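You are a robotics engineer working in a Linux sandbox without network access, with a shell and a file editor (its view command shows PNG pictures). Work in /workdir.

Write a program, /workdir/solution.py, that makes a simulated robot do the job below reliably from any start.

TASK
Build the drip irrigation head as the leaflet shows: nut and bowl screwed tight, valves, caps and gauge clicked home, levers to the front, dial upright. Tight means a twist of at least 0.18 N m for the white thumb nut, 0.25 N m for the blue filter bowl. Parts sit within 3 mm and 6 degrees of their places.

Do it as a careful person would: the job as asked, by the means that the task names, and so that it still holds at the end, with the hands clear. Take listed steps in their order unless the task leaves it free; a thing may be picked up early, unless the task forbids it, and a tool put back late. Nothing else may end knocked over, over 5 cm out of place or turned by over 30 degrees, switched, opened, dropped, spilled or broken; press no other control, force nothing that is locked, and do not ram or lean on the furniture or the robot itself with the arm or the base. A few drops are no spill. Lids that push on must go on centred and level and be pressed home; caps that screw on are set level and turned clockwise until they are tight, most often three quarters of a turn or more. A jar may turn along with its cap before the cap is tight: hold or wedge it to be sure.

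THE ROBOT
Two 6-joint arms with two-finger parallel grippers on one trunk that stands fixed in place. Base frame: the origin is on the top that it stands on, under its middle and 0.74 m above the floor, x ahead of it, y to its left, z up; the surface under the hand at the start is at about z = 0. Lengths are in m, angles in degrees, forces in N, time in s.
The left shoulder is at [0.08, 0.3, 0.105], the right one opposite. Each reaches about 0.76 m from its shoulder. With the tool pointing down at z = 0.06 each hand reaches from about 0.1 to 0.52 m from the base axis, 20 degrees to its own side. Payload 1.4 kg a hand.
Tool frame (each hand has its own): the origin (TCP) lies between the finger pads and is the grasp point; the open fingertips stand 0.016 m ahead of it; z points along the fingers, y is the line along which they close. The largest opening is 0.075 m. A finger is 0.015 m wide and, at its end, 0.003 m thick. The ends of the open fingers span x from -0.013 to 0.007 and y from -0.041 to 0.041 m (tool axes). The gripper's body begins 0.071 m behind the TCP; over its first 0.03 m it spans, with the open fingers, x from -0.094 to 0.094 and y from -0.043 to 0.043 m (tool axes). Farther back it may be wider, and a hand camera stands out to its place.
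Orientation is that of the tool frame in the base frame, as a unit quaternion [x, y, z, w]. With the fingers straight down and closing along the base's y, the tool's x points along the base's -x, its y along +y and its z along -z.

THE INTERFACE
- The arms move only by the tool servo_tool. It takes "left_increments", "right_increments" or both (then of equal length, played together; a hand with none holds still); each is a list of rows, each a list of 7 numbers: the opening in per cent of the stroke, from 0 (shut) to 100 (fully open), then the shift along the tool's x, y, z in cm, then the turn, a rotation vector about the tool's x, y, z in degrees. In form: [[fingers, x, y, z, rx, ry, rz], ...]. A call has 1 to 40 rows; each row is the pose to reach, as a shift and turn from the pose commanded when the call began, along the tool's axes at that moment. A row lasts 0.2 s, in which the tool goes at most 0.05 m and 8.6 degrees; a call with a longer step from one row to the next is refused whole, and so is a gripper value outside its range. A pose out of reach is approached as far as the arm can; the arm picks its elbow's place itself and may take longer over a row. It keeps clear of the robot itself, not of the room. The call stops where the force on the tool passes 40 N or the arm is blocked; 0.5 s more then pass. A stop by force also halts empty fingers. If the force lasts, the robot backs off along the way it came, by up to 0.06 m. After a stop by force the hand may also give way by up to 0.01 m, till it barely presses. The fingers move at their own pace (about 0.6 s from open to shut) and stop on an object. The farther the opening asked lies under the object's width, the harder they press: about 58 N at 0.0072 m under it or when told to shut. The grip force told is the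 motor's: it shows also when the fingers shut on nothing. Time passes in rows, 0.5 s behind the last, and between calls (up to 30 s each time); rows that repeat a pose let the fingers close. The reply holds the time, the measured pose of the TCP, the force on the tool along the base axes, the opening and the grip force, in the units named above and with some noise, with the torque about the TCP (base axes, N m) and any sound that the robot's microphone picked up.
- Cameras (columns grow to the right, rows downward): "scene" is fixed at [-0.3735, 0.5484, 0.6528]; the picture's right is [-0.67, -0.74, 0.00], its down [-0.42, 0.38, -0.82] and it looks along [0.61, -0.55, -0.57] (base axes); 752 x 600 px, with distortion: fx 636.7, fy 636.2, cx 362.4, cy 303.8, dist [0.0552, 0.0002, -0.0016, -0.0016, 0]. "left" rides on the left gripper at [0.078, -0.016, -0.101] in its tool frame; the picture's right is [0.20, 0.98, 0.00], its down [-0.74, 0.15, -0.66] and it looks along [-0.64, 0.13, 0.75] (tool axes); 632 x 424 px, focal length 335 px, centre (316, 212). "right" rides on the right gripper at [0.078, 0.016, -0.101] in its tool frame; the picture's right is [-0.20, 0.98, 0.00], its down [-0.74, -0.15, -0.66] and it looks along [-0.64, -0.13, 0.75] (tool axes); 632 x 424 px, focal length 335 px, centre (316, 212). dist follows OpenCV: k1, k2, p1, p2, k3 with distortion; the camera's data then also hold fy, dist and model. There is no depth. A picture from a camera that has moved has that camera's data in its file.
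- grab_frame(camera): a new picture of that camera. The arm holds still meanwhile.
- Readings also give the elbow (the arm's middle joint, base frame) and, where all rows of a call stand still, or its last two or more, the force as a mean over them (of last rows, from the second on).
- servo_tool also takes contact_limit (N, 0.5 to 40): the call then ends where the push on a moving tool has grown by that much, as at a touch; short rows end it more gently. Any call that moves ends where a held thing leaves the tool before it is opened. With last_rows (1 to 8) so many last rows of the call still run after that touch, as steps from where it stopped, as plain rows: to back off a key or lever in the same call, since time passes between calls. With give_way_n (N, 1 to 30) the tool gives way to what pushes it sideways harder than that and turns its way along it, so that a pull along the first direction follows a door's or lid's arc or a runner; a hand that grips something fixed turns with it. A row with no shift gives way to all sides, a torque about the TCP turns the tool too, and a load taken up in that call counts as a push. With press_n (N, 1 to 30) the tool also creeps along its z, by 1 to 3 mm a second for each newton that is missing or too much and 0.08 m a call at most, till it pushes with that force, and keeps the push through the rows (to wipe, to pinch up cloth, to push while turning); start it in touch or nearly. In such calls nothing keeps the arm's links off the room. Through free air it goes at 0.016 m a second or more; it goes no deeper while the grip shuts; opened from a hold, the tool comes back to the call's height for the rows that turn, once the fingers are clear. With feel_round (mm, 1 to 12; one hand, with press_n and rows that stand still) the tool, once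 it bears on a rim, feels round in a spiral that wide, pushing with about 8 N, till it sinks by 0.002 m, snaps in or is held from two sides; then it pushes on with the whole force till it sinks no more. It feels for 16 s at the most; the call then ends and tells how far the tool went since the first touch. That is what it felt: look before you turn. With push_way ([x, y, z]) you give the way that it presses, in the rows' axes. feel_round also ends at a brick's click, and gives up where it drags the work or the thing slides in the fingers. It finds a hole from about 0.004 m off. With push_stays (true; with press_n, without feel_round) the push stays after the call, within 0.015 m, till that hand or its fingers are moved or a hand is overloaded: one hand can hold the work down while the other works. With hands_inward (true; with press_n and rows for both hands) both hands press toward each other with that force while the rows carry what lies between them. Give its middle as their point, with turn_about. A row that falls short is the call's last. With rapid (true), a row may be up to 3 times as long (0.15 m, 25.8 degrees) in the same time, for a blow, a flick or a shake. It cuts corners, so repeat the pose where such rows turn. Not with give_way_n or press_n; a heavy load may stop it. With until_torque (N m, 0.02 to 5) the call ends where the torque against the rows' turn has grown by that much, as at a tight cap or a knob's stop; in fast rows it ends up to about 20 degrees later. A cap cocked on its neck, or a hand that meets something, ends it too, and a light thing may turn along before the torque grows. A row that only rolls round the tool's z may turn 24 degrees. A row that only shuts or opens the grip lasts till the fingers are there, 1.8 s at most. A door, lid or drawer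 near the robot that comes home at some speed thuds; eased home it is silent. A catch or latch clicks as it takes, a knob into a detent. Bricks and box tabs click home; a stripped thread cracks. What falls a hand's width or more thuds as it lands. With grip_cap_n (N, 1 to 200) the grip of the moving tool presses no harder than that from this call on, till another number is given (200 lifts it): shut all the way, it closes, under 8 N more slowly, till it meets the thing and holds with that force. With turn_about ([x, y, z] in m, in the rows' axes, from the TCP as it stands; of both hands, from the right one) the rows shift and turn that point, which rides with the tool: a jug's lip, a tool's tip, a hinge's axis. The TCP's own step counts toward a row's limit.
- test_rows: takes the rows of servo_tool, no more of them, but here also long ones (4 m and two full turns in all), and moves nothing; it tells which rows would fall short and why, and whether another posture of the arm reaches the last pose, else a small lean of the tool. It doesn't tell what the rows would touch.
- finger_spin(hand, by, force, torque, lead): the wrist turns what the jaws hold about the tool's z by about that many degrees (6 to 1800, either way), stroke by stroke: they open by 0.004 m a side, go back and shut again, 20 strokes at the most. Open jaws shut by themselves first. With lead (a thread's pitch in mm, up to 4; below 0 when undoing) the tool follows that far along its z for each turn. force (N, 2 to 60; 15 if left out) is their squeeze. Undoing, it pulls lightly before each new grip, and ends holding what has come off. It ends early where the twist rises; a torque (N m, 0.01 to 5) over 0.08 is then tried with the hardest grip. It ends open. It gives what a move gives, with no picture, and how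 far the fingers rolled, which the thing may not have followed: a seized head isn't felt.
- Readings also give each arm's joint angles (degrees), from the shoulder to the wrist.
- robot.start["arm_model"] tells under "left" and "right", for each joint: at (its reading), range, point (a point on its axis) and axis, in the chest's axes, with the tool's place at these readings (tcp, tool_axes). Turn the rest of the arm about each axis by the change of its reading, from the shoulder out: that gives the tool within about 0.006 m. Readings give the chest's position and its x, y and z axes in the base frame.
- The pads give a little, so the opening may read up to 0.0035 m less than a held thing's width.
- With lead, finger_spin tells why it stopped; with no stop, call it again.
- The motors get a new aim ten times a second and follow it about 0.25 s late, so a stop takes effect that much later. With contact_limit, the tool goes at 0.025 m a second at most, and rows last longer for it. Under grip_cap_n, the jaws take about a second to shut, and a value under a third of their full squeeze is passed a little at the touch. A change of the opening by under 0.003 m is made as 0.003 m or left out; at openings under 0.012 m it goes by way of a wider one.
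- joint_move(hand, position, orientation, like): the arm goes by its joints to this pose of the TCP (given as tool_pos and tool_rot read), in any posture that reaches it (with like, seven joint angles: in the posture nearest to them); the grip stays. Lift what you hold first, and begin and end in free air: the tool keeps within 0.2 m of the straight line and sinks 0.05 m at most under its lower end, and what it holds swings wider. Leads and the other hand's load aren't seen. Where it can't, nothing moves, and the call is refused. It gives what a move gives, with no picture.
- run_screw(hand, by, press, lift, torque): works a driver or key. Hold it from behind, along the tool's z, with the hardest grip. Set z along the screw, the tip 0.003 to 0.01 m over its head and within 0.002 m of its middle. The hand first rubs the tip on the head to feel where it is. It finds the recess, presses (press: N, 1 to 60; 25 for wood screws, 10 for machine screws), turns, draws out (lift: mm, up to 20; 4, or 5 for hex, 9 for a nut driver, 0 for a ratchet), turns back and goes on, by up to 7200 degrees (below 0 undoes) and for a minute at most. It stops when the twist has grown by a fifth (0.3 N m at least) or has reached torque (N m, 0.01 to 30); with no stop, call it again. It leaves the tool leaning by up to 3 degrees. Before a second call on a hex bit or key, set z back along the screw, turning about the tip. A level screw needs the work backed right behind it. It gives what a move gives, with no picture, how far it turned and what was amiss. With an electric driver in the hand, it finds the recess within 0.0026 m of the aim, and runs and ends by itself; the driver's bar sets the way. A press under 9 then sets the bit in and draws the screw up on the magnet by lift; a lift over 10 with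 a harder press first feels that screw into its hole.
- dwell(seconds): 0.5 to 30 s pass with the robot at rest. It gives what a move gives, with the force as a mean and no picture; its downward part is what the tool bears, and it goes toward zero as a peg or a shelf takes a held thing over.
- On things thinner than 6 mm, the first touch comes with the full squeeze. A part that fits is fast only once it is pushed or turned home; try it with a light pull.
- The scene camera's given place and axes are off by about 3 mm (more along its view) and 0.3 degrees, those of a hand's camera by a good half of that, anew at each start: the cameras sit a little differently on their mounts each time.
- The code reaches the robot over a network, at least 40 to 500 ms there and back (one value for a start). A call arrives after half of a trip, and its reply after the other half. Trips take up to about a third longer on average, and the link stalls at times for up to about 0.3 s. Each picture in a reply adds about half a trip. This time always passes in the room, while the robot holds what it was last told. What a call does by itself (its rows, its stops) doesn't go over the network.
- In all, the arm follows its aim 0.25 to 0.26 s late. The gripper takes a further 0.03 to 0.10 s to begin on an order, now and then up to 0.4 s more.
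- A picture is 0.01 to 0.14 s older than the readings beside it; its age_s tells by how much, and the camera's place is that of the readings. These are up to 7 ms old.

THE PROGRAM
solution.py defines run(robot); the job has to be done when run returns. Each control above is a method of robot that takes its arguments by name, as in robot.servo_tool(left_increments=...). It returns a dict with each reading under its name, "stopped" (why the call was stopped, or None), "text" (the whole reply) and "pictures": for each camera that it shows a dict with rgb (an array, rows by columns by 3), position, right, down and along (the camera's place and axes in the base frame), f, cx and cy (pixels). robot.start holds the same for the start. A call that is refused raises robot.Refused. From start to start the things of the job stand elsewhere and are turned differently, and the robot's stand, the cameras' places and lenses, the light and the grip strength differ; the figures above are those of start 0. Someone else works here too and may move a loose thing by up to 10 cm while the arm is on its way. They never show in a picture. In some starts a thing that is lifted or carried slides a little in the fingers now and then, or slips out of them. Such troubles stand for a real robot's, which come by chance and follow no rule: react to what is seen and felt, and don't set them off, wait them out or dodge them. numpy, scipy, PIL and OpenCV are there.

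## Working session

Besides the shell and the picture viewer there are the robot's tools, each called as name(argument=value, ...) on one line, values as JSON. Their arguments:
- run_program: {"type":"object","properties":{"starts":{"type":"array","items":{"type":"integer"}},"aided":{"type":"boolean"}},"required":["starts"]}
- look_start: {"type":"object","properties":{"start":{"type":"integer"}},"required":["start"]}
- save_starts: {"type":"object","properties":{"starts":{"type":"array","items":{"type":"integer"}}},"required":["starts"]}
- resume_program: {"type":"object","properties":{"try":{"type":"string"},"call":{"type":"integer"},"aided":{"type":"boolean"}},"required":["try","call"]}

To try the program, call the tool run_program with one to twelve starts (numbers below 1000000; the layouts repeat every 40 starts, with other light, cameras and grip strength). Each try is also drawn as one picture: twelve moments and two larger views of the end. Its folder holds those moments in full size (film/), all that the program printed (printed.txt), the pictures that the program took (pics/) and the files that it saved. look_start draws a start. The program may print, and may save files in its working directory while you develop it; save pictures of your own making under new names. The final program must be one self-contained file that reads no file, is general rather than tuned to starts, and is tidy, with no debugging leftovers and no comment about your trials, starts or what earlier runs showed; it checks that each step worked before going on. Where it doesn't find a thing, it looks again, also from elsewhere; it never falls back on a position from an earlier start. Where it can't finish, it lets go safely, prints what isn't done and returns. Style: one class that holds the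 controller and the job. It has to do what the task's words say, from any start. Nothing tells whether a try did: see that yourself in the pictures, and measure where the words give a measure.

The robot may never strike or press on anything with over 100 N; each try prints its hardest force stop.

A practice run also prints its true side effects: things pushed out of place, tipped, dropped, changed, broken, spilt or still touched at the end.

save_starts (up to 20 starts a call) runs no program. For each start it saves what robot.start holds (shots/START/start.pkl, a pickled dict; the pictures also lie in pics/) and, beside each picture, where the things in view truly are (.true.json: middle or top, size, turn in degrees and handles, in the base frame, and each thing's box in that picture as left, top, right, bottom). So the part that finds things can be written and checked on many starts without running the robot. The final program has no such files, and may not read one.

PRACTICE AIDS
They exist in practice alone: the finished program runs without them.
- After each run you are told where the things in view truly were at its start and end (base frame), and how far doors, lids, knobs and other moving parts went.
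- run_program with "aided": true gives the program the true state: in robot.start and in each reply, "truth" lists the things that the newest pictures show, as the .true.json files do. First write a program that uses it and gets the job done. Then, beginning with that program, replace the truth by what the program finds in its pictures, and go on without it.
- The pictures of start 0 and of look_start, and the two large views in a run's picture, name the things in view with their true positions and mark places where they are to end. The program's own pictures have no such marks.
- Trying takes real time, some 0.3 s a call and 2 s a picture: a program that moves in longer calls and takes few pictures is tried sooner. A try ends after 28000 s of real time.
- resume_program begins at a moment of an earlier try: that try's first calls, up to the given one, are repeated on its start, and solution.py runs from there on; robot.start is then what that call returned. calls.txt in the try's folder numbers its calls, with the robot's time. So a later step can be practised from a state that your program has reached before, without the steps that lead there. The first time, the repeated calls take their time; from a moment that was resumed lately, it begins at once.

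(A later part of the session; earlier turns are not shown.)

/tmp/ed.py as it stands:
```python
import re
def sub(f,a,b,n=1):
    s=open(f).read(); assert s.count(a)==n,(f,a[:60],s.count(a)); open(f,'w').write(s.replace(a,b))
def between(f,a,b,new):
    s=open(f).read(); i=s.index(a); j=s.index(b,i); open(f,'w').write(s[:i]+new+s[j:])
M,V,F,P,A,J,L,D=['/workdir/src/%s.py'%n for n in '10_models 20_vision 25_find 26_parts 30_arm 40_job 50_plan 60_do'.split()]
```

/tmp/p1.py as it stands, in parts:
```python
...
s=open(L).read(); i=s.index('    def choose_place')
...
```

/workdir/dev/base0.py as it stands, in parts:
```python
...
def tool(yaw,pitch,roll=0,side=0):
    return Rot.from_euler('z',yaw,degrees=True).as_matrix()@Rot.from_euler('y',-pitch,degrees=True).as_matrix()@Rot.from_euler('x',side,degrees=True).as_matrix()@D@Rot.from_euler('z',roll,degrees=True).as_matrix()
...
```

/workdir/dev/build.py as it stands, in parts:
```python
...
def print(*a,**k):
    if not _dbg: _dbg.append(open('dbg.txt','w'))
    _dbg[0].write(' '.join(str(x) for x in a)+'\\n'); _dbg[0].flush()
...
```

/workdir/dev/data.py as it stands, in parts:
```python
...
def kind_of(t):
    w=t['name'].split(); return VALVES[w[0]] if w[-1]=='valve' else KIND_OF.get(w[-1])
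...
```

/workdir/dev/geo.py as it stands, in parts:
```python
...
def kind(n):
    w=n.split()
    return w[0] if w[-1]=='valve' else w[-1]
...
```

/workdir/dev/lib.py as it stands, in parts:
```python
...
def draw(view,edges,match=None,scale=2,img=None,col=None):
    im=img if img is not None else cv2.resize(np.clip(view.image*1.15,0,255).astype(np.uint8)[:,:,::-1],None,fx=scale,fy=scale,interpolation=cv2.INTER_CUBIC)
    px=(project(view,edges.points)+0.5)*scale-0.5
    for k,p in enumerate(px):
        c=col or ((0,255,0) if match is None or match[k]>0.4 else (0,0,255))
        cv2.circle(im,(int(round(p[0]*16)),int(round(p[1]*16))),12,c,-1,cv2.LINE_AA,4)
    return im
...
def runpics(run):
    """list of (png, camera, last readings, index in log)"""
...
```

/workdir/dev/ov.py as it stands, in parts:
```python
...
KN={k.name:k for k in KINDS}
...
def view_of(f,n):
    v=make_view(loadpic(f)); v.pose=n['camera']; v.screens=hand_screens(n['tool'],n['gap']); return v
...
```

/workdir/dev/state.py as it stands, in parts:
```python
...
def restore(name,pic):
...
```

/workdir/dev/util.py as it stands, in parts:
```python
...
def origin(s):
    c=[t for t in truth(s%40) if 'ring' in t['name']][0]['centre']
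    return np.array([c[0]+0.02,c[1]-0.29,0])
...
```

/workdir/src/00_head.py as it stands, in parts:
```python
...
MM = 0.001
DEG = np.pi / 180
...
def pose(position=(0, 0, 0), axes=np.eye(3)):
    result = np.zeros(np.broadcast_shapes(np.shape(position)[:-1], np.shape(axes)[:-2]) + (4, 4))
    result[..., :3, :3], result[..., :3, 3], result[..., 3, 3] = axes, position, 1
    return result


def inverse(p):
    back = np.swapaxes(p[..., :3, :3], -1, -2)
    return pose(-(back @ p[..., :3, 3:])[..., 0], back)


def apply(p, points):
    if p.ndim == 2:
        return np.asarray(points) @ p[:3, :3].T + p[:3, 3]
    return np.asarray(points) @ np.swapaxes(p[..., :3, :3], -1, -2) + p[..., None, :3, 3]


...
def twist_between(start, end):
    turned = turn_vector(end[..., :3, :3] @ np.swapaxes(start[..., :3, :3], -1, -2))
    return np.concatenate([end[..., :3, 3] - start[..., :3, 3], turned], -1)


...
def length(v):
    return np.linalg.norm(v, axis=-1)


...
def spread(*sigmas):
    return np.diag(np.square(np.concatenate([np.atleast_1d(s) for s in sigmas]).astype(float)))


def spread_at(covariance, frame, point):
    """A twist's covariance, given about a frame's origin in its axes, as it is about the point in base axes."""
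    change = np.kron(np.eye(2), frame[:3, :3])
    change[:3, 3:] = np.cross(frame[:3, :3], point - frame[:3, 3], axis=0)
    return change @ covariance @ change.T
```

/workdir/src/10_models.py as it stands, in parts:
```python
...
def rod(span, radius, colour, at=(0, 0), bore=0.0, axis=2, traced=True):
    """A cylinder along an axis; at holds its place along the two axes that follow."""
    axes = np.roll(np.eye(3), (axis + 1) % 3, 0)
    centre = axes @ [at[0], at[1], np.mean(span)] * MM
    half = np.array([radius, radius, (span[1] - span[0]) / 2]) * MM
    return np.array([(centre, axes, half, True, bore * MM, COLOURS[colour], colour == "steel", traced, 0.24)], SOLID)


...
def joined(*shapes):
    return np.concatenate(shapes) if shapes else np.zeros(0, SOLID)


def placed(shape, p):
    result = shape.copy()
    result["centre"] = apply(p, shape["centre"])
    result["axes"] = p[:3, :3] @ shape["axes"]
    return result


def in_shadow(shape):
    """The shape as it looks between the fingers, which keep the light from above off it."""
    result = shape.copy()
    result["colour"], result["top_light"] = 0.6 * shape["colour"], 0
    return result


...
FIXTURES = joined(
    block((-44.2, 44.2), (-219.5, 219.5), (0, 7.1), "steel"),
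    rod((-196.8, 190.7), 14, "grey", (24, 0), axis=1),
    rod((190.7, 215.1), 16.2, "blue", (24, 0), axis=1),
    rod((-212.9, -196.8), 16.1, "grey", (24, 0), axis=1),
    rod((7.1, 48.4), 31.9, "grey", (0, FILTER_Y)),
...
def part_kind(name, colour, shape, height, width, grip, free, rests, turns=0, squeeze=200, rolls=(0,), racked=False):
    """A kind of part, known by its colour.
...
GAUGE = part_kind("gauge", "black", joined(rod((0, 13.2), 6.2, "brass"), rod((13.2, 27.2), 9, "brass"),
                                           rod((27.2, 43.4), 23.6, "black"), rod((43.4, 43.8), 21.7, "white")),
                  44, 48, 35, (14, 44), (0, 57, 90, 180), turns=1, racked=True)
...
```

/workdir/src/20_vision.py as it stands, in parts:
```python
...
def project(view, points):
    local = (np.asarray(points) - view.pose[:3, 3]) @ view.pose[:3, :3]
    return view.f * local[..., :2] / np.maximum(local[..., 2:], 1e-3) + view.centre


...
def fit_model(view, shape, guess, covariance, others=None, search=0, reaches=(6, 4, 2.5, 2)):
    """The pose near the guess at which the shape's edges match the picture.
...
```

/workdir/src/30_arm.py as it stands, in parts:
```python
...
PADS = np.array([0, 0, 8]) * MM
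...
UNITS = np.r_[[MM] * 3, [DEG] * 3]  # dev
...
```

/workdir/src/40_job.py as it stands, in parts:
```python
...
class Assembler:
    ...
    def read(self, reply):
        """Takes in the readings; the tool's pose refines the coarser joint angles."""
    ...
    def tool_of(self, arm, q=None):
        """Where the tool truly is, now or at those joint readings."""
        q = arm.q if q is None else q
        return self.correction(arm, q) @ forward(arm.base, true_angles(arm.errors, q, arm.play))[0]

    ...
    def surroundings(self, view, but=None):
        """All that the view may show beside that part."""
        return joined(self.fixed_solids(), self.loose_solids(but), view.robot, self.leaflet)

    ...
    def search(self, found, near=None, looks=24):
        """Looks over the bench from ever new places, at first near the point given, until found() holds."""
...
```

View /workdir/v/a.png

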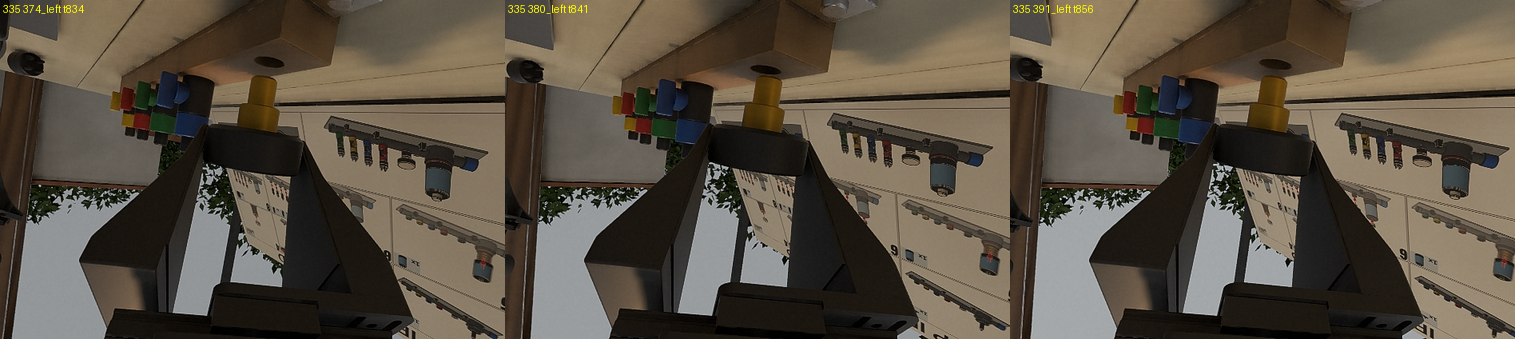

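```bash
cd /workdir/dev && export OMP_NUM_THREADS=1 && cat ov.py | head -40; sed -n '/^def fit_model/,/^def best_fit/p' ../src/2*.py | head -120
```

```text
"""ov.py out cols scale RUN:pic[,pic..] ... : pictures with the model edges drawn (o) or plain"""
from lib import *
KN={k.name:k for k in KINDS}
def looks(run):
    run=sorted(glob.glob(f'/workdir/runs/{run}*'),key=len)[0]; pics,L=runpics(run); out={}
    for f,c,r,i in pics:
        n=[x for x in L[i+1:i+3] if x[0]=='note:look']
        if n: out[int(os.path.basename(f).split('_')[0])]=(f,n[0][1],L[i][2],L[i+1:i+5])
    return out
def view_of(f,n):
    v=make_view(loadpic(f)); v.pose=n['camera']; v.screens=hand_screens(n['tool'],n['gap']); return v
if __name__=='__main__':
    out,cols,scale=sys.argv[1],int(sys.argv[2]),float(sys.argv[3]); ims=[]
    for a in sys.argv[4:]:
        run,ps=a.split(':'); Ls=looks(run)
        for p in ps.split(','):
            f,n,_,after=Ls[int(p.rstrip('o'))]; v=view_of(f,n)
            im=cv2.resize(np.clip(v.image*1.15,0,255).astype(np.uint8)[:,:,::-1],None,fx=scale,fy=scale,interpolation=cv2.INTER_CUBIC)
            if p.endswith('o'):
                S=joined(placed(FIXTURES,n['bench']),*[placed(KN[k].shape,P) for k,P,_ in n['parts'] if P is not None])
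                if n.get('load'):
                    P=[x[1]['pose'] for x in after if x[0]=='note:load']; S=joined(S,placed(KN[n['load'][0]].shape,P[0] if P else n['tool']@n['load'][1]))
                im=draw(v,expected_edges(v,S),None,scale,im)
            cv2.putText(im,run+':'+p,(4,14),0,0.5,(0,255,255),1); ims.append(im)
    while len(ims)%cols: ims.append(0*ims[0])
    cv2.imwrite(out,np.vstack([np.hstack(ims[k:k+cols]) for k in range(0,len(ims),cols)]))
def fit_model(view, shape, guess, covariance, others=None, search=0, reaches=(6, 4, 2.5, 2)):
    """The pose near the guess at which the shape's edges match the picture.

    The covariance tells how far the guess may be off, as a twist about its origin. With search,
    the best shift within so many pixels is taken first.
    """
    stiffness = np.linalg.inv(covariance)
    found = SimpleNamespace(pose=guess, score=0.0, count=0, information=np.zeros((6, 6)), surprise=0.0)
    for reach in ((None,) if search else ()) + tuple(reaches):
        edges = expected_edges(view, placed(shape, found.pose), others, 4.0 if reach else 3.0)
        if len(edges.points) < 8:
            found.score, found.count = 0.0, len(edges.points)
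            return found
        pixels = project(view, edges.points)
        if reach is None:
            offset = edges.normals @ best_shift(view, edges, int(search))
            strength, scale = np.ones(len(offset)), 1e3
        else:
            offset, strength = trace_edges(view, edges, pixels, reach)
            scale = 0.35 + 0.2 * reach
        targets = pixels + offset[:, None] * edges.normals
        local = apply(inverse(found.pose), edges.points)
        noise = (0.6 if reach and reach < 3 else 1.2 if reach else 4.0) * max(1.0, np.sqrt(len(local) / 150))
        for iteration in range(5):
            points = apply(found.pose, local)
            miss = ((targets - project(view, points)) * edges.normals).sum(1)
            width = scale * (3.0, 2.0, 1.4, 1.0, 1.0)[iteration]
            weight = strength * (strength > 0.15) / (1 + (miss / width) ** 2) ** 2 / noise ** 2
            slopes = edge_slopes(view, points, edges.normals, found.pose[:3, 3])
            found.information = slopes.T @ (slopes * weight[:, None])
            drift = twist_between(guess, found.pose)
            found.pose = nudged(found.pose, np.linalg.solve(found.information + stiffness,
                                                            slopes.T @ (weight * miss) - stiffness @ drift))
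        merit = np.minimum(np.linalg.norm(edges.change, axis=1), 0.6)
        match = np.minimum(strength / 0.6, 1) * np.exp(-0.5 * (miss / 0.9) ** 2)
        found.score, found.count = float(match @ merit / merit.sum()), len(local)
        found.edges, found.match, found.miss = edges, match, miss  # dev
    found.drift = drift = twist_between(guess, found.pose)
    found.surprise = float(np.sqrt(drift @ stiffness @ drift))
    found.covariance = np.linalg.inv(found.information + stiffness)  # dev
    return found


def best_fit(fits):
```

```bash
cd /workdir/dev && export OMP_NUM_THREADS=1 && cat > ld.py <<'E'
"""ld.py RUN_startS pic..: overlay of the held part's model as held / as fitted with freedom"""
from state import *
ims=[]
for a in sys.argv[1:]:
    run,pic=a.split(':'); A,arm,v=restore(run,int(pic)); load=arm.load; tool=A.tool_of(arm); others=A.surroundings(v)
    def fitted(shift,swing,search):
        guess=tool@load.gripped
        doubt=spread_at(spread([shift*MM,0.5*MM,shift*MM],np.array([0.5,swing,0.5])*DEG),tool@pose(PADS),guess[:3,3])
        return fit_model(v,in_shadow(load.kind.shape),guess,doubt,others,search)
    for f in (fitted(0.05,0.05,0),fitted(0.8,1.2,0),fitted(4,2,28)):
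        print(a,'%.2f'%f.score,f.count,(twist_between(load.gripped,inverse(tool)@f.pose)/UNITS).round(1))
        im=draw(v,f.edges,f.match,4); c=(project(v,apply(f.pose,load.kind.middle[None]))[0]*4).astype(int)
        im=np.pad(im,((320,320),(320,320),(0,0)))[c[1]:c[1]+640,c[0]+20:c[0]+620]
        ims.append(np.clip(im.astype(float)*1.5,0,255).astype(np.uint8))
cv2.imwrite('/workdir/v/a.png',np.vstack([np.hstack(ims[k:k+3]) for k in range(0,len(ims),3)]))
E
python3 ld.py 043_start335:374
```

```text
043_start335:374 0.60 123 [-0.  -0.7 -0.   0.2  0.  -0.3]
043_start335:374 0.60 127 [-0.3 -0.6  0.   0.1 -0.6 -0.2]
043_start335:374 0.62 169 [ 0.9 -1.1 -3.6 -0.1 -5.9 -0.1]
```

View /workdir/v/a.png

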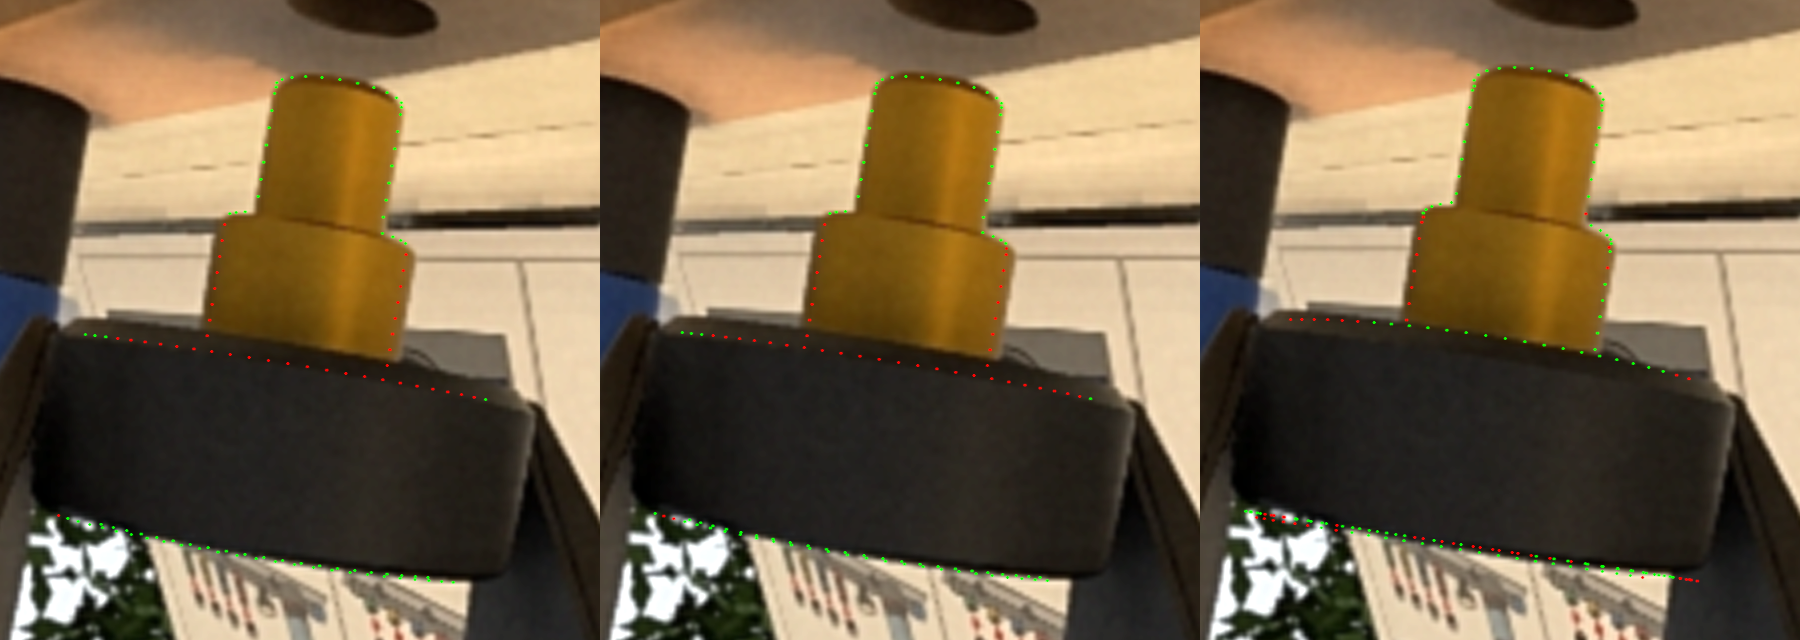

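```bash
cd /workdir && sed -n 1,175p src/10_models.py
```

```text
# ---------------------------------------------------------------- shapes (in mm)

COLOURS = {"bench": (185, 172, 140), "orange": (225, 128, 48), "rubber": (165, 62, 45), "wood": (180, 132, 80),
           "grey": (82, 82, 85), "black": (45, 44, 44), "white": (215, 210, 200), "steel": (150, 150, 155),
           "red": (185, 50, 45), "blue": (48, 88, 175), "yellow": (205, 165, 45), "green": (42, 122, 55),
           "bowl": (75, 120, 175), "brass": (170, 135, 60)}
SOLID = np.dtype([("centre", float, 3), ("axes", float, (3, 3)), ("half", float, 3), ("round", bool),
                  ("bore", float), ("colour", float, 3), ("shiny", bool), ("traced", bool), ("top_light", float)])


def rod(span, radius, colour, at=(0, 0), bore=0.0, axis=2, traced=True):
    """A cylinder along an axis; at holds its place along the two axes that follow."""
    axes = np.roll(np.eye(3), (axis + 1) % 3, 0)
    centre = axes @ [at[0], at[1], np.mean(span)] * MM
    half = np.array([radius, radius, (span[1] - span[0]) / 2]) * MM
    return np.array([(centre, axes, half, True, bore * MM, COLOURS[colour], colour == "steel", traced, 0.24)], SOLID)


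def block(xs, ys, zs, colour, traced=True):
    spans = np.array([xs, ys, zs], float) * MM
    half = np.abs(spans[:, 1] - spans[:, 0]) / 2
    centre = spans.mean(1)
    return np.array([(centre, np.eye(3), half, False, 0, COLOURS[colour], colour == "steel", traced, 0.24)], SOLID)


def joined(*shapes):
    return np.concatenate(shapes) if shapes else np.zeros(0, SOLID)


def placed(shape, p):
    result = shape.copy()
    result["centre"] = apply(p, shape["centre"])
    result["axes"] = p[:3, :3] @ shape["axes"]
    return result


def in_shadow(shape):
    """The shape as it looks between the fingers, which keep the light from above off it."""
    result = shape.copy()
    result["colour"], result["top_light"] = 0.6 * shape["colour"], 0
    return result


def beam(start, end, radius, colour="black"):
    """A cylinder between two points that are given in metres."""
    way = unit(end - start)
    across = unit(np.cross(way, [0.6, 0.48, 0.64]))
    shape = rod((0, length(end - start) / MM), radius, colour, traced=False)
    return placed(shape, pose(start, np.c_[across, np.cross(way, across), way]))


def distance_to(solids, points, limit=0.09):
    """Distance from each point to the nearest solid, told exactly up to the limit."""
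    result = np.full(len(points), limit)
    if not len(points):
        return result
    extent = np.einsum("nij,nj->ni", np.abs(solids["axes"]), solids["half"]) + limit
    low, high = solids["centre"] - extent, solids["centre"] + extent
    x, y, z = np.ascontiguousarray(points.T)
    for k in np.nonzero(((low < points.max(0)) & (high > points.min(0))).all(1))[0]:
        near = np.nonzero((z < high[k, 2]) & (x > low[k, 0]) & (x < high[k, 0]) & (y > low[k, 1]) & (y < high[k, 1]))[0]
        local = np.abs((points[near] - solids["centre"][k]) @ solids["axes"][k])
        if solids["round"][k]:
            local[:, 0], local[:, 1] = np.hypot(local[:, 0], local[:, 1]), 0
        beyond = local - solids["half"][k]
        result[near] = np.minimum(result[near], length(np.maximum(beyond, 0)) + np.minimum(beyond.max(1), 0))
    return result


def distance_to_line(start, end, points):
    way, offset = (end - start)[..., None, :], points - start[..., None, :]
    share = np.clip((offset * way).sum(-1) / length(way) ** 2, 0, 1)
    return length(offset - share[..., None] * way)


# The manifold's middle is the origin of the fixtures, and the middle of its foot that of a part.
FILTER_Y, GAUGE_Y = 135, 50
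SOCKET_Y = {"red": -20, "blue": -72, "yellow": -124, "green": -176}
RACK_HOLES = np.array([[130, y, 8] for y in (-45, -125, -190, -255, -320)]) * MM
RACK_TOPS = np.array([[130, y, 22] for y in (-85, -157, -222, -287)]) * MM
RING_STAND = np.array([-20, 290, 12]) * MM
TOPS = np.array([0, 7.1, 21.3]) * MM
BENCH_TOP = np.array([[-360, -585], [500, 585]]) * MM
FIXTURES = joined(
    block((-44.2, 44.2), (-219.5, 219.5), (0, 7.1), "steel"),
    rod((-196.8, 190.7), 14, "grey", (24, 0), axis=1),
    rod((190.7, 215.1), 16.2, "blue", (24, 0), axis=1),
    rod((-212.9, -196.8), 16.1, "grey", (24, 0), axis=1),
    rod((7.1, 48.4), 31.9, "grey", (0, FILTER_Y)),
    rod((48.4, 70), 24.4, "grey", (0, FILTER_Y)),
    rod((70, 124.5), 7.7, "black", (0, FILTER_Y)),
    rod((124.5, 137.3), 3.8, "black", (0, FILTER_Y)),
    rod((30, 56.6), 12, "grey", (0, GAUGE_Y), 6.5),
    *[rod((30, 41.4), 12, "grey", (0, y)) for y in SOCKET_Y.values()],
    *[rod((41.4, 57), 12.3, colour, (0, y), 6.5) for colour, y in SOCKET_Y.items()],
    *[block((13.2 * side, 23 * side), (y - 5, y + 5), (7.1, 28.8), "black")
      for side in (-1, 1) for y in (87, -46, -150)],
    block((114, 146), (-340.3, -19.7), (0, 21.3), "wood"),
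    block((118.6, 141.4), (-19.7, 1.2), (0, 2.8), "steel"),
    block((118.6, 141.4), (-361.2, -340.3), (0, 2.8), "steel"),
    rod((0, 10.6), 27, "wood", (-20, 290)),
    rod((10.6, 15.9), 21.2, "wood", (-20, 290)),
    block((-31.4, -8.6), (242.5, 337.5), (0, 2.8), "steel"))


def lowest_point(shape):
    """Height of the shape's lowest point."""
    slope = np.abs(shape["axes"][:, 2]) * shape["half"]
    reach = np.where(shape["round"], length(slope[:, :2]) + slope[:, 2], slope.sum(1))
    return (shape["centre"][:, 2] - reach).min()


def part_kind(name, colour, shape, height, width, grip, free, rests, turns=0, squeeze=200, rolls=(0,), racked=False):
    """A kind of part, known by its colour.

    It is gripped across its width at the height grip, and the fingertips may go where its height lies within
    free. It rests on the bench at the tilts given and looks the same in so many turns about its axis (0 for any).
    """
    resting = []
    for tilt in rests:
        for roll in rolls if tilt % 180 else (0,):
            p = pose(axes=about(1, tilt * DEG) @ about(2, roll * DEG)) @ pose([0, 0, -height / 2 * MM])
            resting.append(shifted(p, -lowest_point(placed(shape, p)) * Z))
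    return SimpleNamespace(name=name, colour=colour, shape=shape, height=height * MM, width=width * MM, grip=grip * MM,
                           free=np.array(free) * MM, rests=resting, turns=turns, squeeze=squeeze, racked=racked,
                           lever=len(rolls) > 1, middle=np.array([0, 0, height / 2]) * MM)


def valve_kind(colour):
    shape = joined(rod((0, 14.2), 6.1, "black"), rod((14.2, 39.4), 11.1, "black"), rod((39.4, 54.9), 11.2, colour),
                   rod((54.9, 66.3), 5.6, "black"), rod((-17.1, -5), 7.5, colour, (0, 26.3), axis=0),
                   block((-26.1, -17.1), (-2.1, 2.1), (16.3, 37.8), colour))
    return part_kind(colour + " valve", colour, shape, 68, 23, 47, (39, 90), (90, 0), turns=1,
                     rolls=(-100, 0, 100), racked=True)


def ring_poses(foot, ways):
    """The ring round a post: level at the foot, or cocked in one of the ways (tilt, height, shift to the low side)."""
    cocked = [pose(foot * [1, 1, 0] + MM * (height * Z - shift * high), turn(tilt * DEG * np.cross(high, Z)))
              for high in heading(np.arange(0, 360, 30) * DEG) for tilt, height, shift in ways]
    return np.array([pose(foot), *(cocked @ pose(-RING.middle))])


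COCKED = pose(axes=np.array([np.eye(3)] + [turn(tilt * DEG * side) for tilt, count in ((9, 6), (19, 10))
                                           for side in heading(np.arange(count) * 360 / count * DEG)]))
RING = part_kind("ring", "rubber", rod((0, 5.5), 29.4, "rubber", bore=24.9), 6, 4.5, 4, (-3, 6), (0, 20, 32))
PACK = part_kind("pack", "orange", rod((0, 13.2), 20.8, "orange", bore=8.4), 14, 42, 8, (0, 14), (0, 90), squeeze=20)
NUT = part_kind("nut", "white", rod((0, 14), 18, "white", bore=3.9), 15, 36, 8, (0, 15), (0, 90), squeeze=35)
CAP = part_kind("cap", "white", joined(rod((0, 11), 11.4, "white", bore=6.5), rod((11, 16.5), 11.4, "white")),
                18, 23, 9, (0, 18), (0, 90, 180))
BOWL = part_kind("bowl", "bowl", joined(rod((0, 22.3), 29.2, "black", bore=25), rod((22.3, 94.6), 28.2, "bowl"),
                                        rod((94.6, 97.1), 28.2, "black"), rod((97.1, 109.4), 6.7, "black")),
                 111, 57, 66, (0, 111), (0, 90.7))
GAUGE = part_kind("gauge", "black", joined(rod((0, 13.2), 6.2, "brass"), rod((13.2, 27.2), 9, "brass"),
                                           rod((27.2, 43.4), 23.6, "black"), rod((43.4, 43.8), 21.7, "white")),
                  44, 48, 35, (14, 44), (0, 57, 90, 180), turns=1, racked=True)
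BARBS = joined(*[rod((20.8, 31), 1.7, "black", (x, y)) for x in (-5.5, 5.5) for y in (-5.5, 5.5)])
HEAD = part_kind("head", "black", joined(rod((0, 13), 12.6, "black", bore=6.5), rod((13, 20.8), 12.6, "black"), BARBS),
                 32, 26, 11, (0, 32), (0, 90, 180), turns=4)
VALVES = {colour: valve_kind(colour) for colour in SOCKET_Y}
KINDS = (BOWL, *VALVES.values(), RING, PACK, GAUGE, HEAD, NUT, CAP)
RING_ON_STAND = ring_poses(RING_STAND, ((15, 17, 2), (12, 16, 8), (29, 20, 5.5)))
RING_ON_NECK = ring_poses(np.array([0, FILTER_Y, 50]) * MM, ((10, 58, 0), (12, 66, 0), (22, 67, 1.5), (31, 67.5, 4)))

MAST = joined(rod((0, 50), 52, "steel", traced=False), rod((50, 100), 40, "black", traced=False),
              beam(np.array([0, 0, 0.07]), np.array([-0.3, 0, 0.75]), 30))
ARM_FOOT = joined(rod((0, 150), 40, "black", traced=False), block((-38, 38), (-103, 103), (0, 8), "black", False))
HAND = joined(block((-95, 10), (-70, 70), (-100, -55), "black", False),
              block((-45, 10), (-55, 55), (-55, 18), "black", False),
              rod((-170, -100), 42, "black", (-44, 0), traced=False),
              block((10, 102), (-38, 38), (-126, -84), "black", False))

LEAFLET_LEAN = pose(axes=about(1, 28 * DEG))
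LEAFLET = joined(placed(block((-3, 12), (-213, 213), (0, 302), "white", False), LEAFLET_LEAN),
```

```bash
cd /workdir/dev && export OMP_NUM_THREADS=1 && cat data.py | head -50 && cat > gset.py <<'E'
"""collects all looks with a held part of a kind and the truth beside it -> /tmp/held_<kind>.pkl"""
from ov import *
out={}
for run in sorted(glob.glob('/workdir/runs/03[0-46]_start*')+glob.glob('/workdir/runs/04[2-9]_start*')):
    if not os.path.exists(run+'/log.pkl'): continue
    pics,L=runpics(run)
    for f,c,r,i in pics:
        n=[x for x in L[i+1:i+3] if x[0]=='note:look']
        if n and n[0][1]['load']:
            n=n[0][1]; k=n['load'][0].split()[-1]
            out.setdefault(k,[]).append(dict(f=f,n={a:n[a] for a in ('camera','tool','gap','bench','load','parts','robot','leaflet','anchored','arm') if a in n},truth=L[i][2].get('truth'),t=r['t']))
for k,v in out.items(): pickle.dump(v,open('/tmp/held_%s.pkl'%k,'wb')); print(k,len(v))
E
python3 gset.py
```

```text
from ov import *
KIND_OF={'ring':RING,'pack':PACK,'nut':NUT,'cap':CAP,'bowl':BOWL,'gauge':GAUGE,'head':HEAD}
def kind_of(t):
    w=t['name'].split(); return VALVES[w[0]] if w[-1]=='valve' else KIND_OF.get(w[-1])
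def true_pose(t,k):
    c=np.array(t['centre'],float)
    if t['tilt']==0:
        c[2]=t['foot_top_z'][0]
        if 'valve' in k.name: c[0]+=0.008
        return pose(c,about(2,(t['yaw']+90)*DEG))
    return pose(c,about(2,t['yaw']*DEG)@about(1,t['tilt']*DEG))@pose([0,0,-k.height/2])
def all_truth(run,s):
    """start truth, merged over the pictures"""
    L=runlog(sorted(glob.glob(f'/workdir/runs/{run}*'),key=len)[0]); T={}
    for t in truth(s%40)+[t for n,kw,r in L for t in (r.get('truth') or [])]:
        if kind_of(t): T.setdefault((t['name'],tuple(np.round(np.array(t['centre'])[:2]/0.02))),t)
    out=[]
    for t in T.values():
        if not any(u['name']==t['name'] and length(np.array(u['centre'])-t['centre'])<0.012 for u in out): out.append(t)
    return out
def views_of(run):
    for p,(f,n,r,after) in looks(run).items():
        v=view_of(f,n); v.robot=n['robot']; v.anchored=n['anchored']; v.n=n; v.no=p; v.truth=r.get('truth'); yield v
RUNS=[(os.path.basename(r),int(r.split('start')[1])) for r in sorted(glob.glob('/workdir/runs/02[2-3]_*'))]
ring 58
pack 462
nut 121
bowl 132
gauge 268
cap 112
valve 540
head 544
```

```bash
cd /workdir/dev && export OMP_NUM_THREADS=1 && cat > gfit.py <<'E'
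from data import *
H=[h for h in pickle.load(open('/tmp/held_gauge.pkl','rb')) if h['n']['anchored']]
rng=np.random.default_rng(0)
for h in H:
    g=h['n']['load'][1]; h['lean']=np.degrees(np.arctan2(g[0,2],-g[2,2]))
print(np.histogram([h['lean'] for h in H],np.arange(-180,181,20)))
bins={}
for h in H: bins.setdefault(int(h['lean']//15),[]).append(h)
S=[h for b in bins.values() for h in rng.permutation(b)[:9]]; print(len(S))
for h in S:
    n=h['n']; h['v']=view_of(h['f'],n)
    h['others']=joined(placed(FIXTURES,n['bench']),*[placed(KN[k].shape,P) for k,P,_ in n['parts']],n['robot'],n['leaflet'])
def model(p):
    return joined(rod((p[0],p[1]),p[2],"brass"),rod((p[1],p[3]),p[4],"brass"),rod((p[3],p[5]),p[6],"black"),rod((p[5],p[7]),p[8],"black"),rod((p[7],p[7]+0.4),p[9],"white"))
def score(shape):
    out=[]
    for h in S:
        n=h['n']; tool=n['tool']; guess=tool@n['load'][1]
        doubt=spread_at(spread([0.8*MM,0.5*MM,0.8*MM],np.array([0.5,1.2,0.5])*DEG),tool@pose(PADS),guess[:3,3])
        out.append(fit_model(h['v'],in_shadow(shape),guess,doubt,h['others'],0).score)
    return np.array(out)
if __name__=='__main__':
    import time; t=time.time(); print('old',score(GAUGE.shape).mean(),time.time()-t,flush=True)
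    p=np.array([0,13.2,6.3,26,9.8,27.5,22,43.4,23.8,21.7]); best=score(model(p)).mean(); print(best,flush=True)
    for step in (0.5,0.25,0.25):
        for k in range(1,len(p)):
            for s in (1,-1):
                moved=False
                while True:
                    q=p.copy(); q[k]+=s*step
                    if q[5]<=q[3]+0.1: break
                    m=score(model(q)).mean()
                    if m<=best+0.0005: break
                    p,best,moved=q,m,True
                if moved: break
        print(step,best,p,flush=True)
E
timeout 570 python3 gfit.py
```

```text
(array([ 0,  8,  0,  0,  0,  8, 94,  5, 69, 51,  3,  6,  0,  0,  0,  2,  0,  0]), array([-180, -160, -140, -120, -100,  -80,  -60,  -40,  -20,    0,   20,   40,   60,   80,  100,  120,  140,  160,  180]))
72
old 0.7147760957464604 2.5126254558563232
0.7433387327582415
0.5 0.7650001595890903 [ 0.  13.7  6.3 25.5  9.8 27.  22.  43.4 23.8 21.7]
0.25 0.7670869069683044 [ 0.   13.7   6.3  25.5   9.8  27.   22.   43.65 23.8  21.7 ]
0.25 0.768046634168221 [ 0.   13.7   6.3  25.5   9.8  27.25 22.   43.65 23.8  21.7 ]
```

```bash
cd /workdir/dev && export OMP_NUM_THREADS=1 && cat > gslid.py <<'E'
from data import *
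import re
def gmodel(p):
    return joined(rod((p[0],p[1]),p[2],"brass"),rod((p[1],p[3]),p[4],"brass"),rod((p[3],p[5]),p[6],"black"),rod((p[5],p[7]),p[8],"black"),rod((p[7],p[7]+0.4),p[9],"white"))
name=sys.argv[1]; H=[h for h in pickle.load(open('/tmp/held_%s.pkl'%name,'rb')) if h['truth']]
step=int(sys.argv[2]) if len(sys.argv)>2 else 1
models={'now':None}
if name=='gauge': models['new']=gmodel([0,13.7,6.3,25.5,9.8,27.25,22,43.6,23.8,21.7])
res={m:[] for m in models}
for h in H[::step]:
    n=h['n']; kind=KN[n['load'][0]]; tool=n['tool']; guess=tool@n['load'][1]; s=int(re.search(r'start(\d+)',h['f']).group(1))
    W=pose(origin(s%40))@inverse(n['bench']); c=[t for t in h['truth'] if kind_of(t) is kind]
    if not c or not n['anchored']: continue
    def err(p):
        mid=apply(W@p,kind.middle+[-0.008*kind.lever,0,0]); return min(length(mid-t['centre']) for t in c)/MM
    if err(guess)>25: continue
    v=view_of(h['f'],n); others=joined(placed(FIXTURES,n['bench']),*[placed(KN[k].shape,P) for k,P,_ in n['parts']],n['robot'],n['leaflet'])
    for m,shape in models.items():
        shape=kind.shape if shape is None else shape
        def fitted(shift,swing,search):
            doubt=spread_at(spread([shift*MM,0.5*MM,shift*MM],np.array([0.5,swing,0.5])*DEG),tool@pose(PADS),guess[:3,3])
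            return fit_model(v,in_shadow(shape),guess,doubt,others,search)
        a,b=fitted(0.8,1.2,0),fitted(4,2,28)
        px=project(v,np.array([apply(o.pose,kind.middle) for o in (a,b)]))
        res[m].append((a.score,b.score,err(guess),err(a.pose),err(b.pose),length(px[1]-px[0]),s,h['t']))
for m,r in res.items():
    r=np.array(r); good=r[:,2]<3
    print(name,m,len(r),'score %.3f %.3f'%tuple(r[good,:2].mean(0)),'err guess/fit/slid',r[good,2:5].mean(0).round(2),'slid err>4:',(r[good,4]>4).sum())
    bad=r[good&(r[:,4]>r[:,3]+2)]; bad=bad[np.argsort(bad[:,0]-bad[:,1])][:5]
    for x in bad: print('    false',x.round(2))
E
timeout 570 python3 gslid.py gauge
```

```text
gauge now 246 score 0.753 0.763 err guess/fit/slid [1.11 0.91 2.23] slid err>4: 37
    false [  0.56   0.73   1.69   1.16   7.68   3.04 238.   990.5 ]
    false [   0.43    0.59    1.6     0.93    4.73    3.01  337.   1040.2 ]
    false [  0.54   0.67   1.26   0.6    7.57   2.11 215.   912.9 ]
    false [  0.58   0.71   0.42   0.58   8.64   2.43 335.   832.5 ]
    false [  0.56   0.67   0.74   0.39   8.91   4.41 335.   840.7 ]
gauge new 246 score 0.794 0.793 err guess/fit/slid [1.11 0.83 0.88] slid err>4: 1
    false [   0.51    0.57    1.6     1.05    5.31    2.87  337.   1040.2 ]
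```

```bash
cd /workdir/dev && export OMP_NUM_THREADS=1 && (for k in valve cap pack; do python3 gslid.py $k; done > /tmp/o1.txt 2>&1 &); for k in head nut bowl; do python3 gslid.py $k; done; sleep 20; cat /tmp/o1.txt
```

```text
head now 440 score 0.663 0.678 err guess/fit/slid [1.17 1.24 1.94] slid err>4: 31
    false [   0.37    0.54    2.27    2.07    4.73    5.86  156.   1490.1 ]
    false [   0.47    0.61    1.64    1.76    6.2     1.44  132.   1089.8 ]
    false [   0.44    0.58    0.98    0.69    3.34    1.19  137.   1528.9 ]
    false [   0.58    0.71    1.16    0.99    3.85    0.92  140.   1214.3 ]
    false [   0.5     0.63    0.52    1.14    3.22    2.94  337.   1729.4 ]
nut now 121 score 0.772 0.774 err guess/fit/slid [0.94 0.81 0.86] slid err>4: 0
bowl now 88 score 0.742 0.740 err guess/fit/slid [1.33 1.16 1.2 ] slid err>4: 0
valve now 536 score 0.587 0.589 err guess/fit/slid [1.18 1.15 1.12] slid err>4: 0
    false [   0.5     0.57    2.19    0.86    3.82    0.66   99.   1009.4 ]
cap now 112 score 0.966 0.970 err guess/fit/slid [1.13 0.86 0.79] slid err>4: 0
```

```bash
cd /workdir/dev && export OMP_NUM_THREADS=1 && cat /tmp/o1.txt | tail -3; python3 - <<'E' > /tmp/args.txt
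import pickle,re,os
H=pickle.load(open('/tmp/held_head.pkl','rb'))
for s,t in ((156,1490.1),(132,1089.8),(137,1528.9)):
    for h in H:
        if 'start%d/'%s in h['f'] and abs(h['t']-t)<0.2: print(h['f'].split('/')[3]+':'+os.path.basename(h['f']).split('_')[0],end=' ')
E
cat /tmp/args.txt; sed -i 's/im=draw(v,f.edges,f.match,4); c=(project(v,apply(f.pose,load.kind.middle\[None\]))\[0\]\*4)/im=draw(v,f.edges,f.match,4); c=(project(v,apply(f.pose,load.kind.middle[None]))[0]*4)/; s/\[c\[1\]:c\[1\]+640,c\[0\]+20:c\[0\]+620\]/[c[1]+100:c[1]+540,c[0]+80:c[0]+560]/' ld.py; python3 ld.py $(cat /tmp/args.txt)
```

```text
valve now 536 score 0.587 0.589 err guess/fit/slid [1.18 1.15 1.12] slid err>4: 0
    false [   0.5     0.57    2.19    0.86    3.82    0.66   99.   1009.4 ]
cap now 112 score 0.966 0.970 err guess/fit/slid [1.13 0.86 0.79] slid err>4: 0
032_start156:710 032_start132:564 043_start137:800 032_start156:710 0.06 48 [-0.   0.1 -0.   0.  -0.  -0.1]
032_start156:710 0.39 62 [ 1.1  0.7  0.4  0.1  0.6 -0. ]
032_start156:710 0.55 57 [ 4.5 -1.4 -4.6  0.2  3.8  0.1]
032_start132:564 0.46 26 [ 0.  -0.   0.  -0.1 -0.  -0. ]
032_start132:564 0.47 26 [ 0.1  0.1 -0.  -0.1 -0.1  0. ]
032_start132:564 0.61 26 [ 3.3  0.4 -3.2 -0.   0.6  0. ]
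043_start137:800 0.32 55 [-0.   0.3 -0.   0.2  0.   0. ]
043_start137:800 0.44 59 [ 0.8  0.5 -0.7  0.3 -1.2 -0.1]
043_start137:800 0.58 54 [ 3.   1.2 -3.3  0.2  1.5 -0.3]
```

View /workdir/v/a.png

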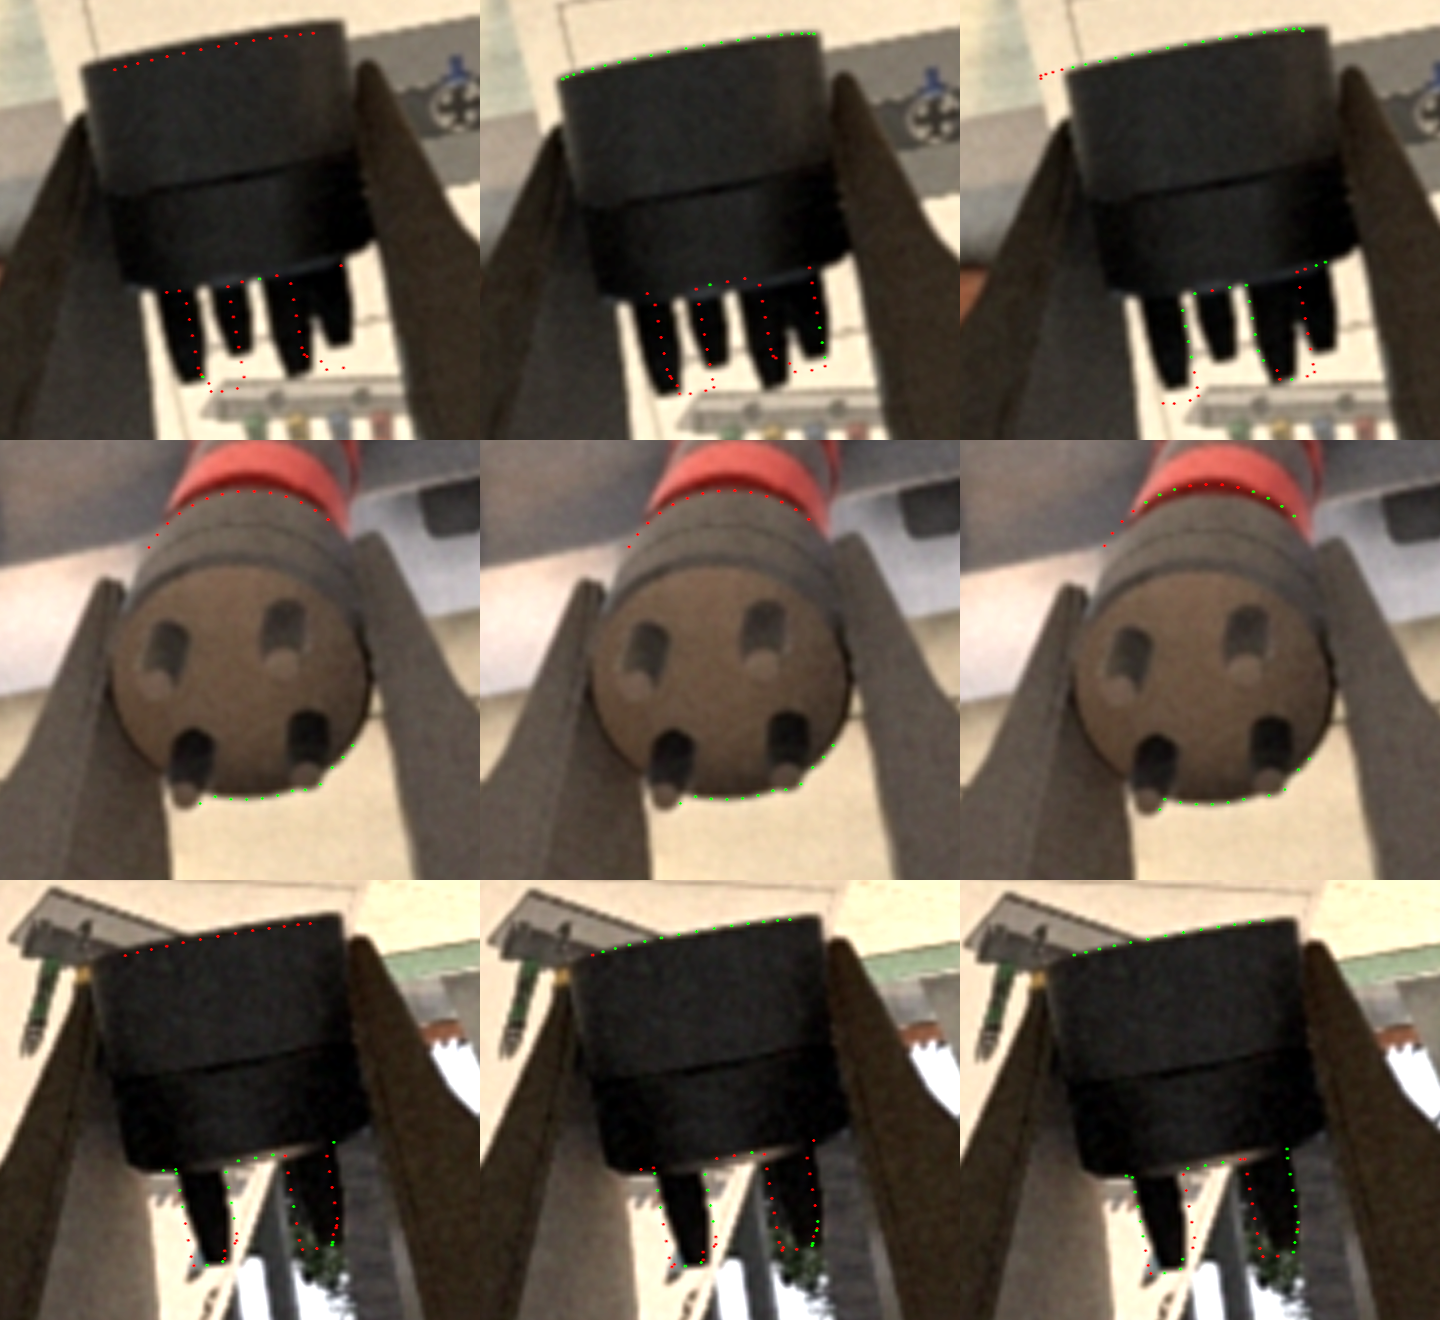

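```bash
cd /workdir/dev && export OMP_NUM_THREADS=1 && sed -e "s#held_gauge#held_head#; s#\[:9\]#[:12]#" gfit.py | python3 -c "
import sys,re
s=sys.stdin.read()
s=re.sub(r'def model\(p\):\n.*\n','''def model(p):
    return joined(rod((0,13),p[1],'black',bore=6.5),rod((13,p[2]),p[3],'black'),*[rod((p[2],p[4]),p[5],'black',(x,y)) for x in (-p[6],p[6]) for y in (-p[6],p[6])])
''',s)
s=s.replace('GAUGE.shape','HEAD.shape').replace('[0,13.2,6.3,26,9.8,27.5,22,43.4,23.8,21.7]','[0,12.6,20.8,12.6,31,1.7,5.5]').replace('if q[5]<=q[3]+0.1: break','pass').replace('(0.5,0.25,0.25)','(0.3,0.15)')
open('hfit.py','w').write(s)"; timeout 570 python3 hfit.py; cat /tmp/o1.txt | tail -2; grep -n "GAUGE\|HEAD" ../src/2*.py
```

```text
(array([  0,   0,   0,   0,   0,   0,  54,   0, 192, 226,  13,  16,   0,   5,   0,   0,   0,   0]), array([-180, -160, -140, -120, -100,  -80,  -60,  -40,  -20,    0,   20,   40,   60,   80,  100,  120,  140,  160,  180]))
60
old 0.6560915463169122 1.4510283470153809
0.6560915463169122
0.3 0.6613420569695483 [ 0.  12.6 21.1 12.6 31.   1.7  5.5]
0.15 0.6659245352237103 [ 0.   12.45 21.1  12.6  31.    1.85  5.65]
cap now 112 score 0.966 0.970 err guess/fit/slid [1.13 0.86 0.79] slid err>4: 0
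pack now 460 score 0.741 0.749 err guess/fit/slid [1.24 1.32 1.63] slid err>4: 1
../src/26_parts.py:108:    spin = 0.01 if kind.turns == 0 or kind is GAUGE else 15
../src/26_parts.py:156:    return read_dial(view, p) if kind is GAUGE else read_barbs(view, p) if kind is HEAD else p
../src/26_parts.py:182:    if kind is CAP or kind is HEAD:
../src/26_parts.py:204:    spins = np.arange(0, 360 / kind.turns, 20) * DEG if kind.turns and kind is not GAUGE else np.zeros(1)
```

```bash
cd /workdir && python3 - <<'E'
exec(open('/tmp/ed.py').read())
between(M,'GAUGE = part_kind(','BARBS = ','''GAUGE = part_kind("gauge", "black", joined(rod((0, 13.7), 6.3, "brass"), rod((13.7, 25.5), 9.8, "brass"),
                                           rod((25.5, 27.2), 22, "black"), rod((27.2, 43.6), 23.8, "black"),
                                           rod((43.6, 44), 21.7, "white")),
                  44, 48, 35, (14, 44), (0, 57, 90, 180), turns=1, racked=True)
''')
E
python3 - <<'E'
import re,glob
rows=[]
for f in sorted(glob.glob('/workdir/runs/0[34]*_start*/dbg.txt')):
    cur=None;kind=''
    for l in open(f):
        if l.startswith('=='): kind=l.split()[1]
        m=re.match(r'  to (\w+) \[(.*?)\] lean (\d+)',l)
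        if m:
            z=float(m.group(2).split()[2]); cur=[f.split('/')[3],kind,int(m.group(3)),0,True] if m.group(1)=='spare' and abs(z-8)<0.3 else None
            if cur: rows.append(cur)
        elif cur and 'over rim' in l: cur[3]+=1
        elif cur and 'does not go in' in l: cur[4]=False
rows=[r for r in rows if r[3]]
rows.sort(key=lambda r:r[2])
print(' '.join('%s%d:%d%s'%(r[1][0],r[2],r[3],'' if r[4] else '!') for r in rows))
E
sed -n '/^def read_dial/,/^def read_barbs/p' src/26_parts.py | head -40; head -30 dev/det.py
```

```text
r1:4 g2:1 y3:1 y4:1 y5:2 y6:2 y7:1 y9:1 g17:1 g20:1 g20:1 g26:1 g35:1 g35:1 g39:1 g41:2 g43:2 g43:1 g44:1 g44:1 r44:1 g44:1 y44:2 b44:1 g44:5 r45:1 g45:7 r45:1 g45:1 b45:1 r45:1 b45:1 g45:4 r45:1 g45:1 g45:2 g45:1 y45:1 y46:2 r46:2 b46:2 g46:4 g49:7! g49:4 b49:5 g49:1 y49:1 g49:1 g50:1 g50:1 g50:1 g50:1 g50:1 y50:1 y50:1 r50:2 y50:1 g50:1 g50:1 g51:7! g51:7! g53:7! g54:7! g54:7! g54:7! b55:2 y55:1 g58:1 g59:6 g60:1 r60:1 b60:7! b60:6 g60:2
def read_dial(view, p):
    """The gauge's pose, turned so that it agrees with the dial's needle and figures; None if they don't show."""
    angles = np.arange(0, 360, 3) * DEG
    points = apply(p, np.arange(5, 14)[:, None, None] * MM * heading(angles) + 0.0438 * Z)
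    rim = points[-1, ::5]
    if unit(view.pose[:3, 3] - rim[0]) @ p[:3, 2] < 0.4 or not in_sight(view, rim, joined()).all():
        return None
    darkness = -np.log(sample(view.image, project(view, points))[..., 1] + 12)
    darkness -= np.mean([np.roll(darkness, k, 1) for k in range(-7, 8)], 0)
    needle, figures = darkness[:4].mean(0), darkness[6:].mean(0)
    best = needle.argmax()
    if needle[best] < 0.01 + 1.8 * needle[np.abs(wrap(angles - angles[best])) > 25 * DEG].max():
        return None
    rough = angles[best] - 135 * DEG
    fine = np.angle(figures @ np.exp(8j * angles)) / 8
    return p @ pose(axes=about(2, rough + wrap(fine - rough, 45 * DEG)))


def read_barbs(view, p):
from data import *
import time
def stations_for(bench):
    def stations(kind):
        if kind is RING: return [bench@pose(RING_STAND)]
        if kind is GAUGE or 'valve' in kind.name: return [bench@pose(h) for h in RACK_HOLES]
        return []
    return stations
def detect(v):
    b=v.n['bench']; v.tried=[]; known=placed(FIXTURES,b); unk=joined(v.robot,v.n['leaflet'])
    weigh_colours(v,b,known,unk)
    return find_parts(v,KINDS,stations_for(b),joined(known,unk))
def tilt(p): return np.degrees(np.arccos(np.clip(p[2,2],-1,1)))
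if __name__=='__main__':
    tot=dict(ok=0,miss=0,false=0,pose=0); errs=[]; t0=time.time(); nv=0
    for run,s in RUNS:
        if sys.argv[1:] and not any(run.endswith('start'+a) for a in sys.argv[1:]): continue
        T=all_truth(run,s)
        for v in list(views_of(run))[4:]:
            if v.n['arm']=='right' and len(errs)>=0 and v.no<30: continue
            nv+=1; b=v.n['bench']; M=b@pose(-origin(s)); F=detect(v); used=set()
            P=[M@true_pose(t,kind_of(t)) for t in T]
            for f in F:
                c=apply(f.pose,f.kind.middle); d=[length(c-apply(p,kind_of(t).middle))+(kind_of(t) is not f.kind) for t,p in zip(T,P)]; i=int(np.argmin(d))
                desc='%s:%d %s px %s score %.2f cover %.2f share %.2f dist %.2f tilt %.0f'%(run,v.no,f.kind.name,project(v,c).round(),f.score,f.cover,f.outline.share,length(c-v.pose[:3,3]),tilt(f.pose))
                if d[i]>0.02: tot['false']+=1; print('FALSE',desc); continue
                used.add(i); ang=np.degrees(angle_between(f.pose[:3,2],P[i][:3,2]))
                if abs(tilt(f.pose)-T[i]['tilt'])>15: tot['pose']+=1; print('POSE',desc,'true',T[i]['tilt'])
                else: tot['ok']+=1; errs.append((f.kind.name,T[i]['tilt'],d[i]/MM,ang,f.score,f.cover,f.quality))
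            for i,(t,p) in enumerate(zip(T,P)):
```

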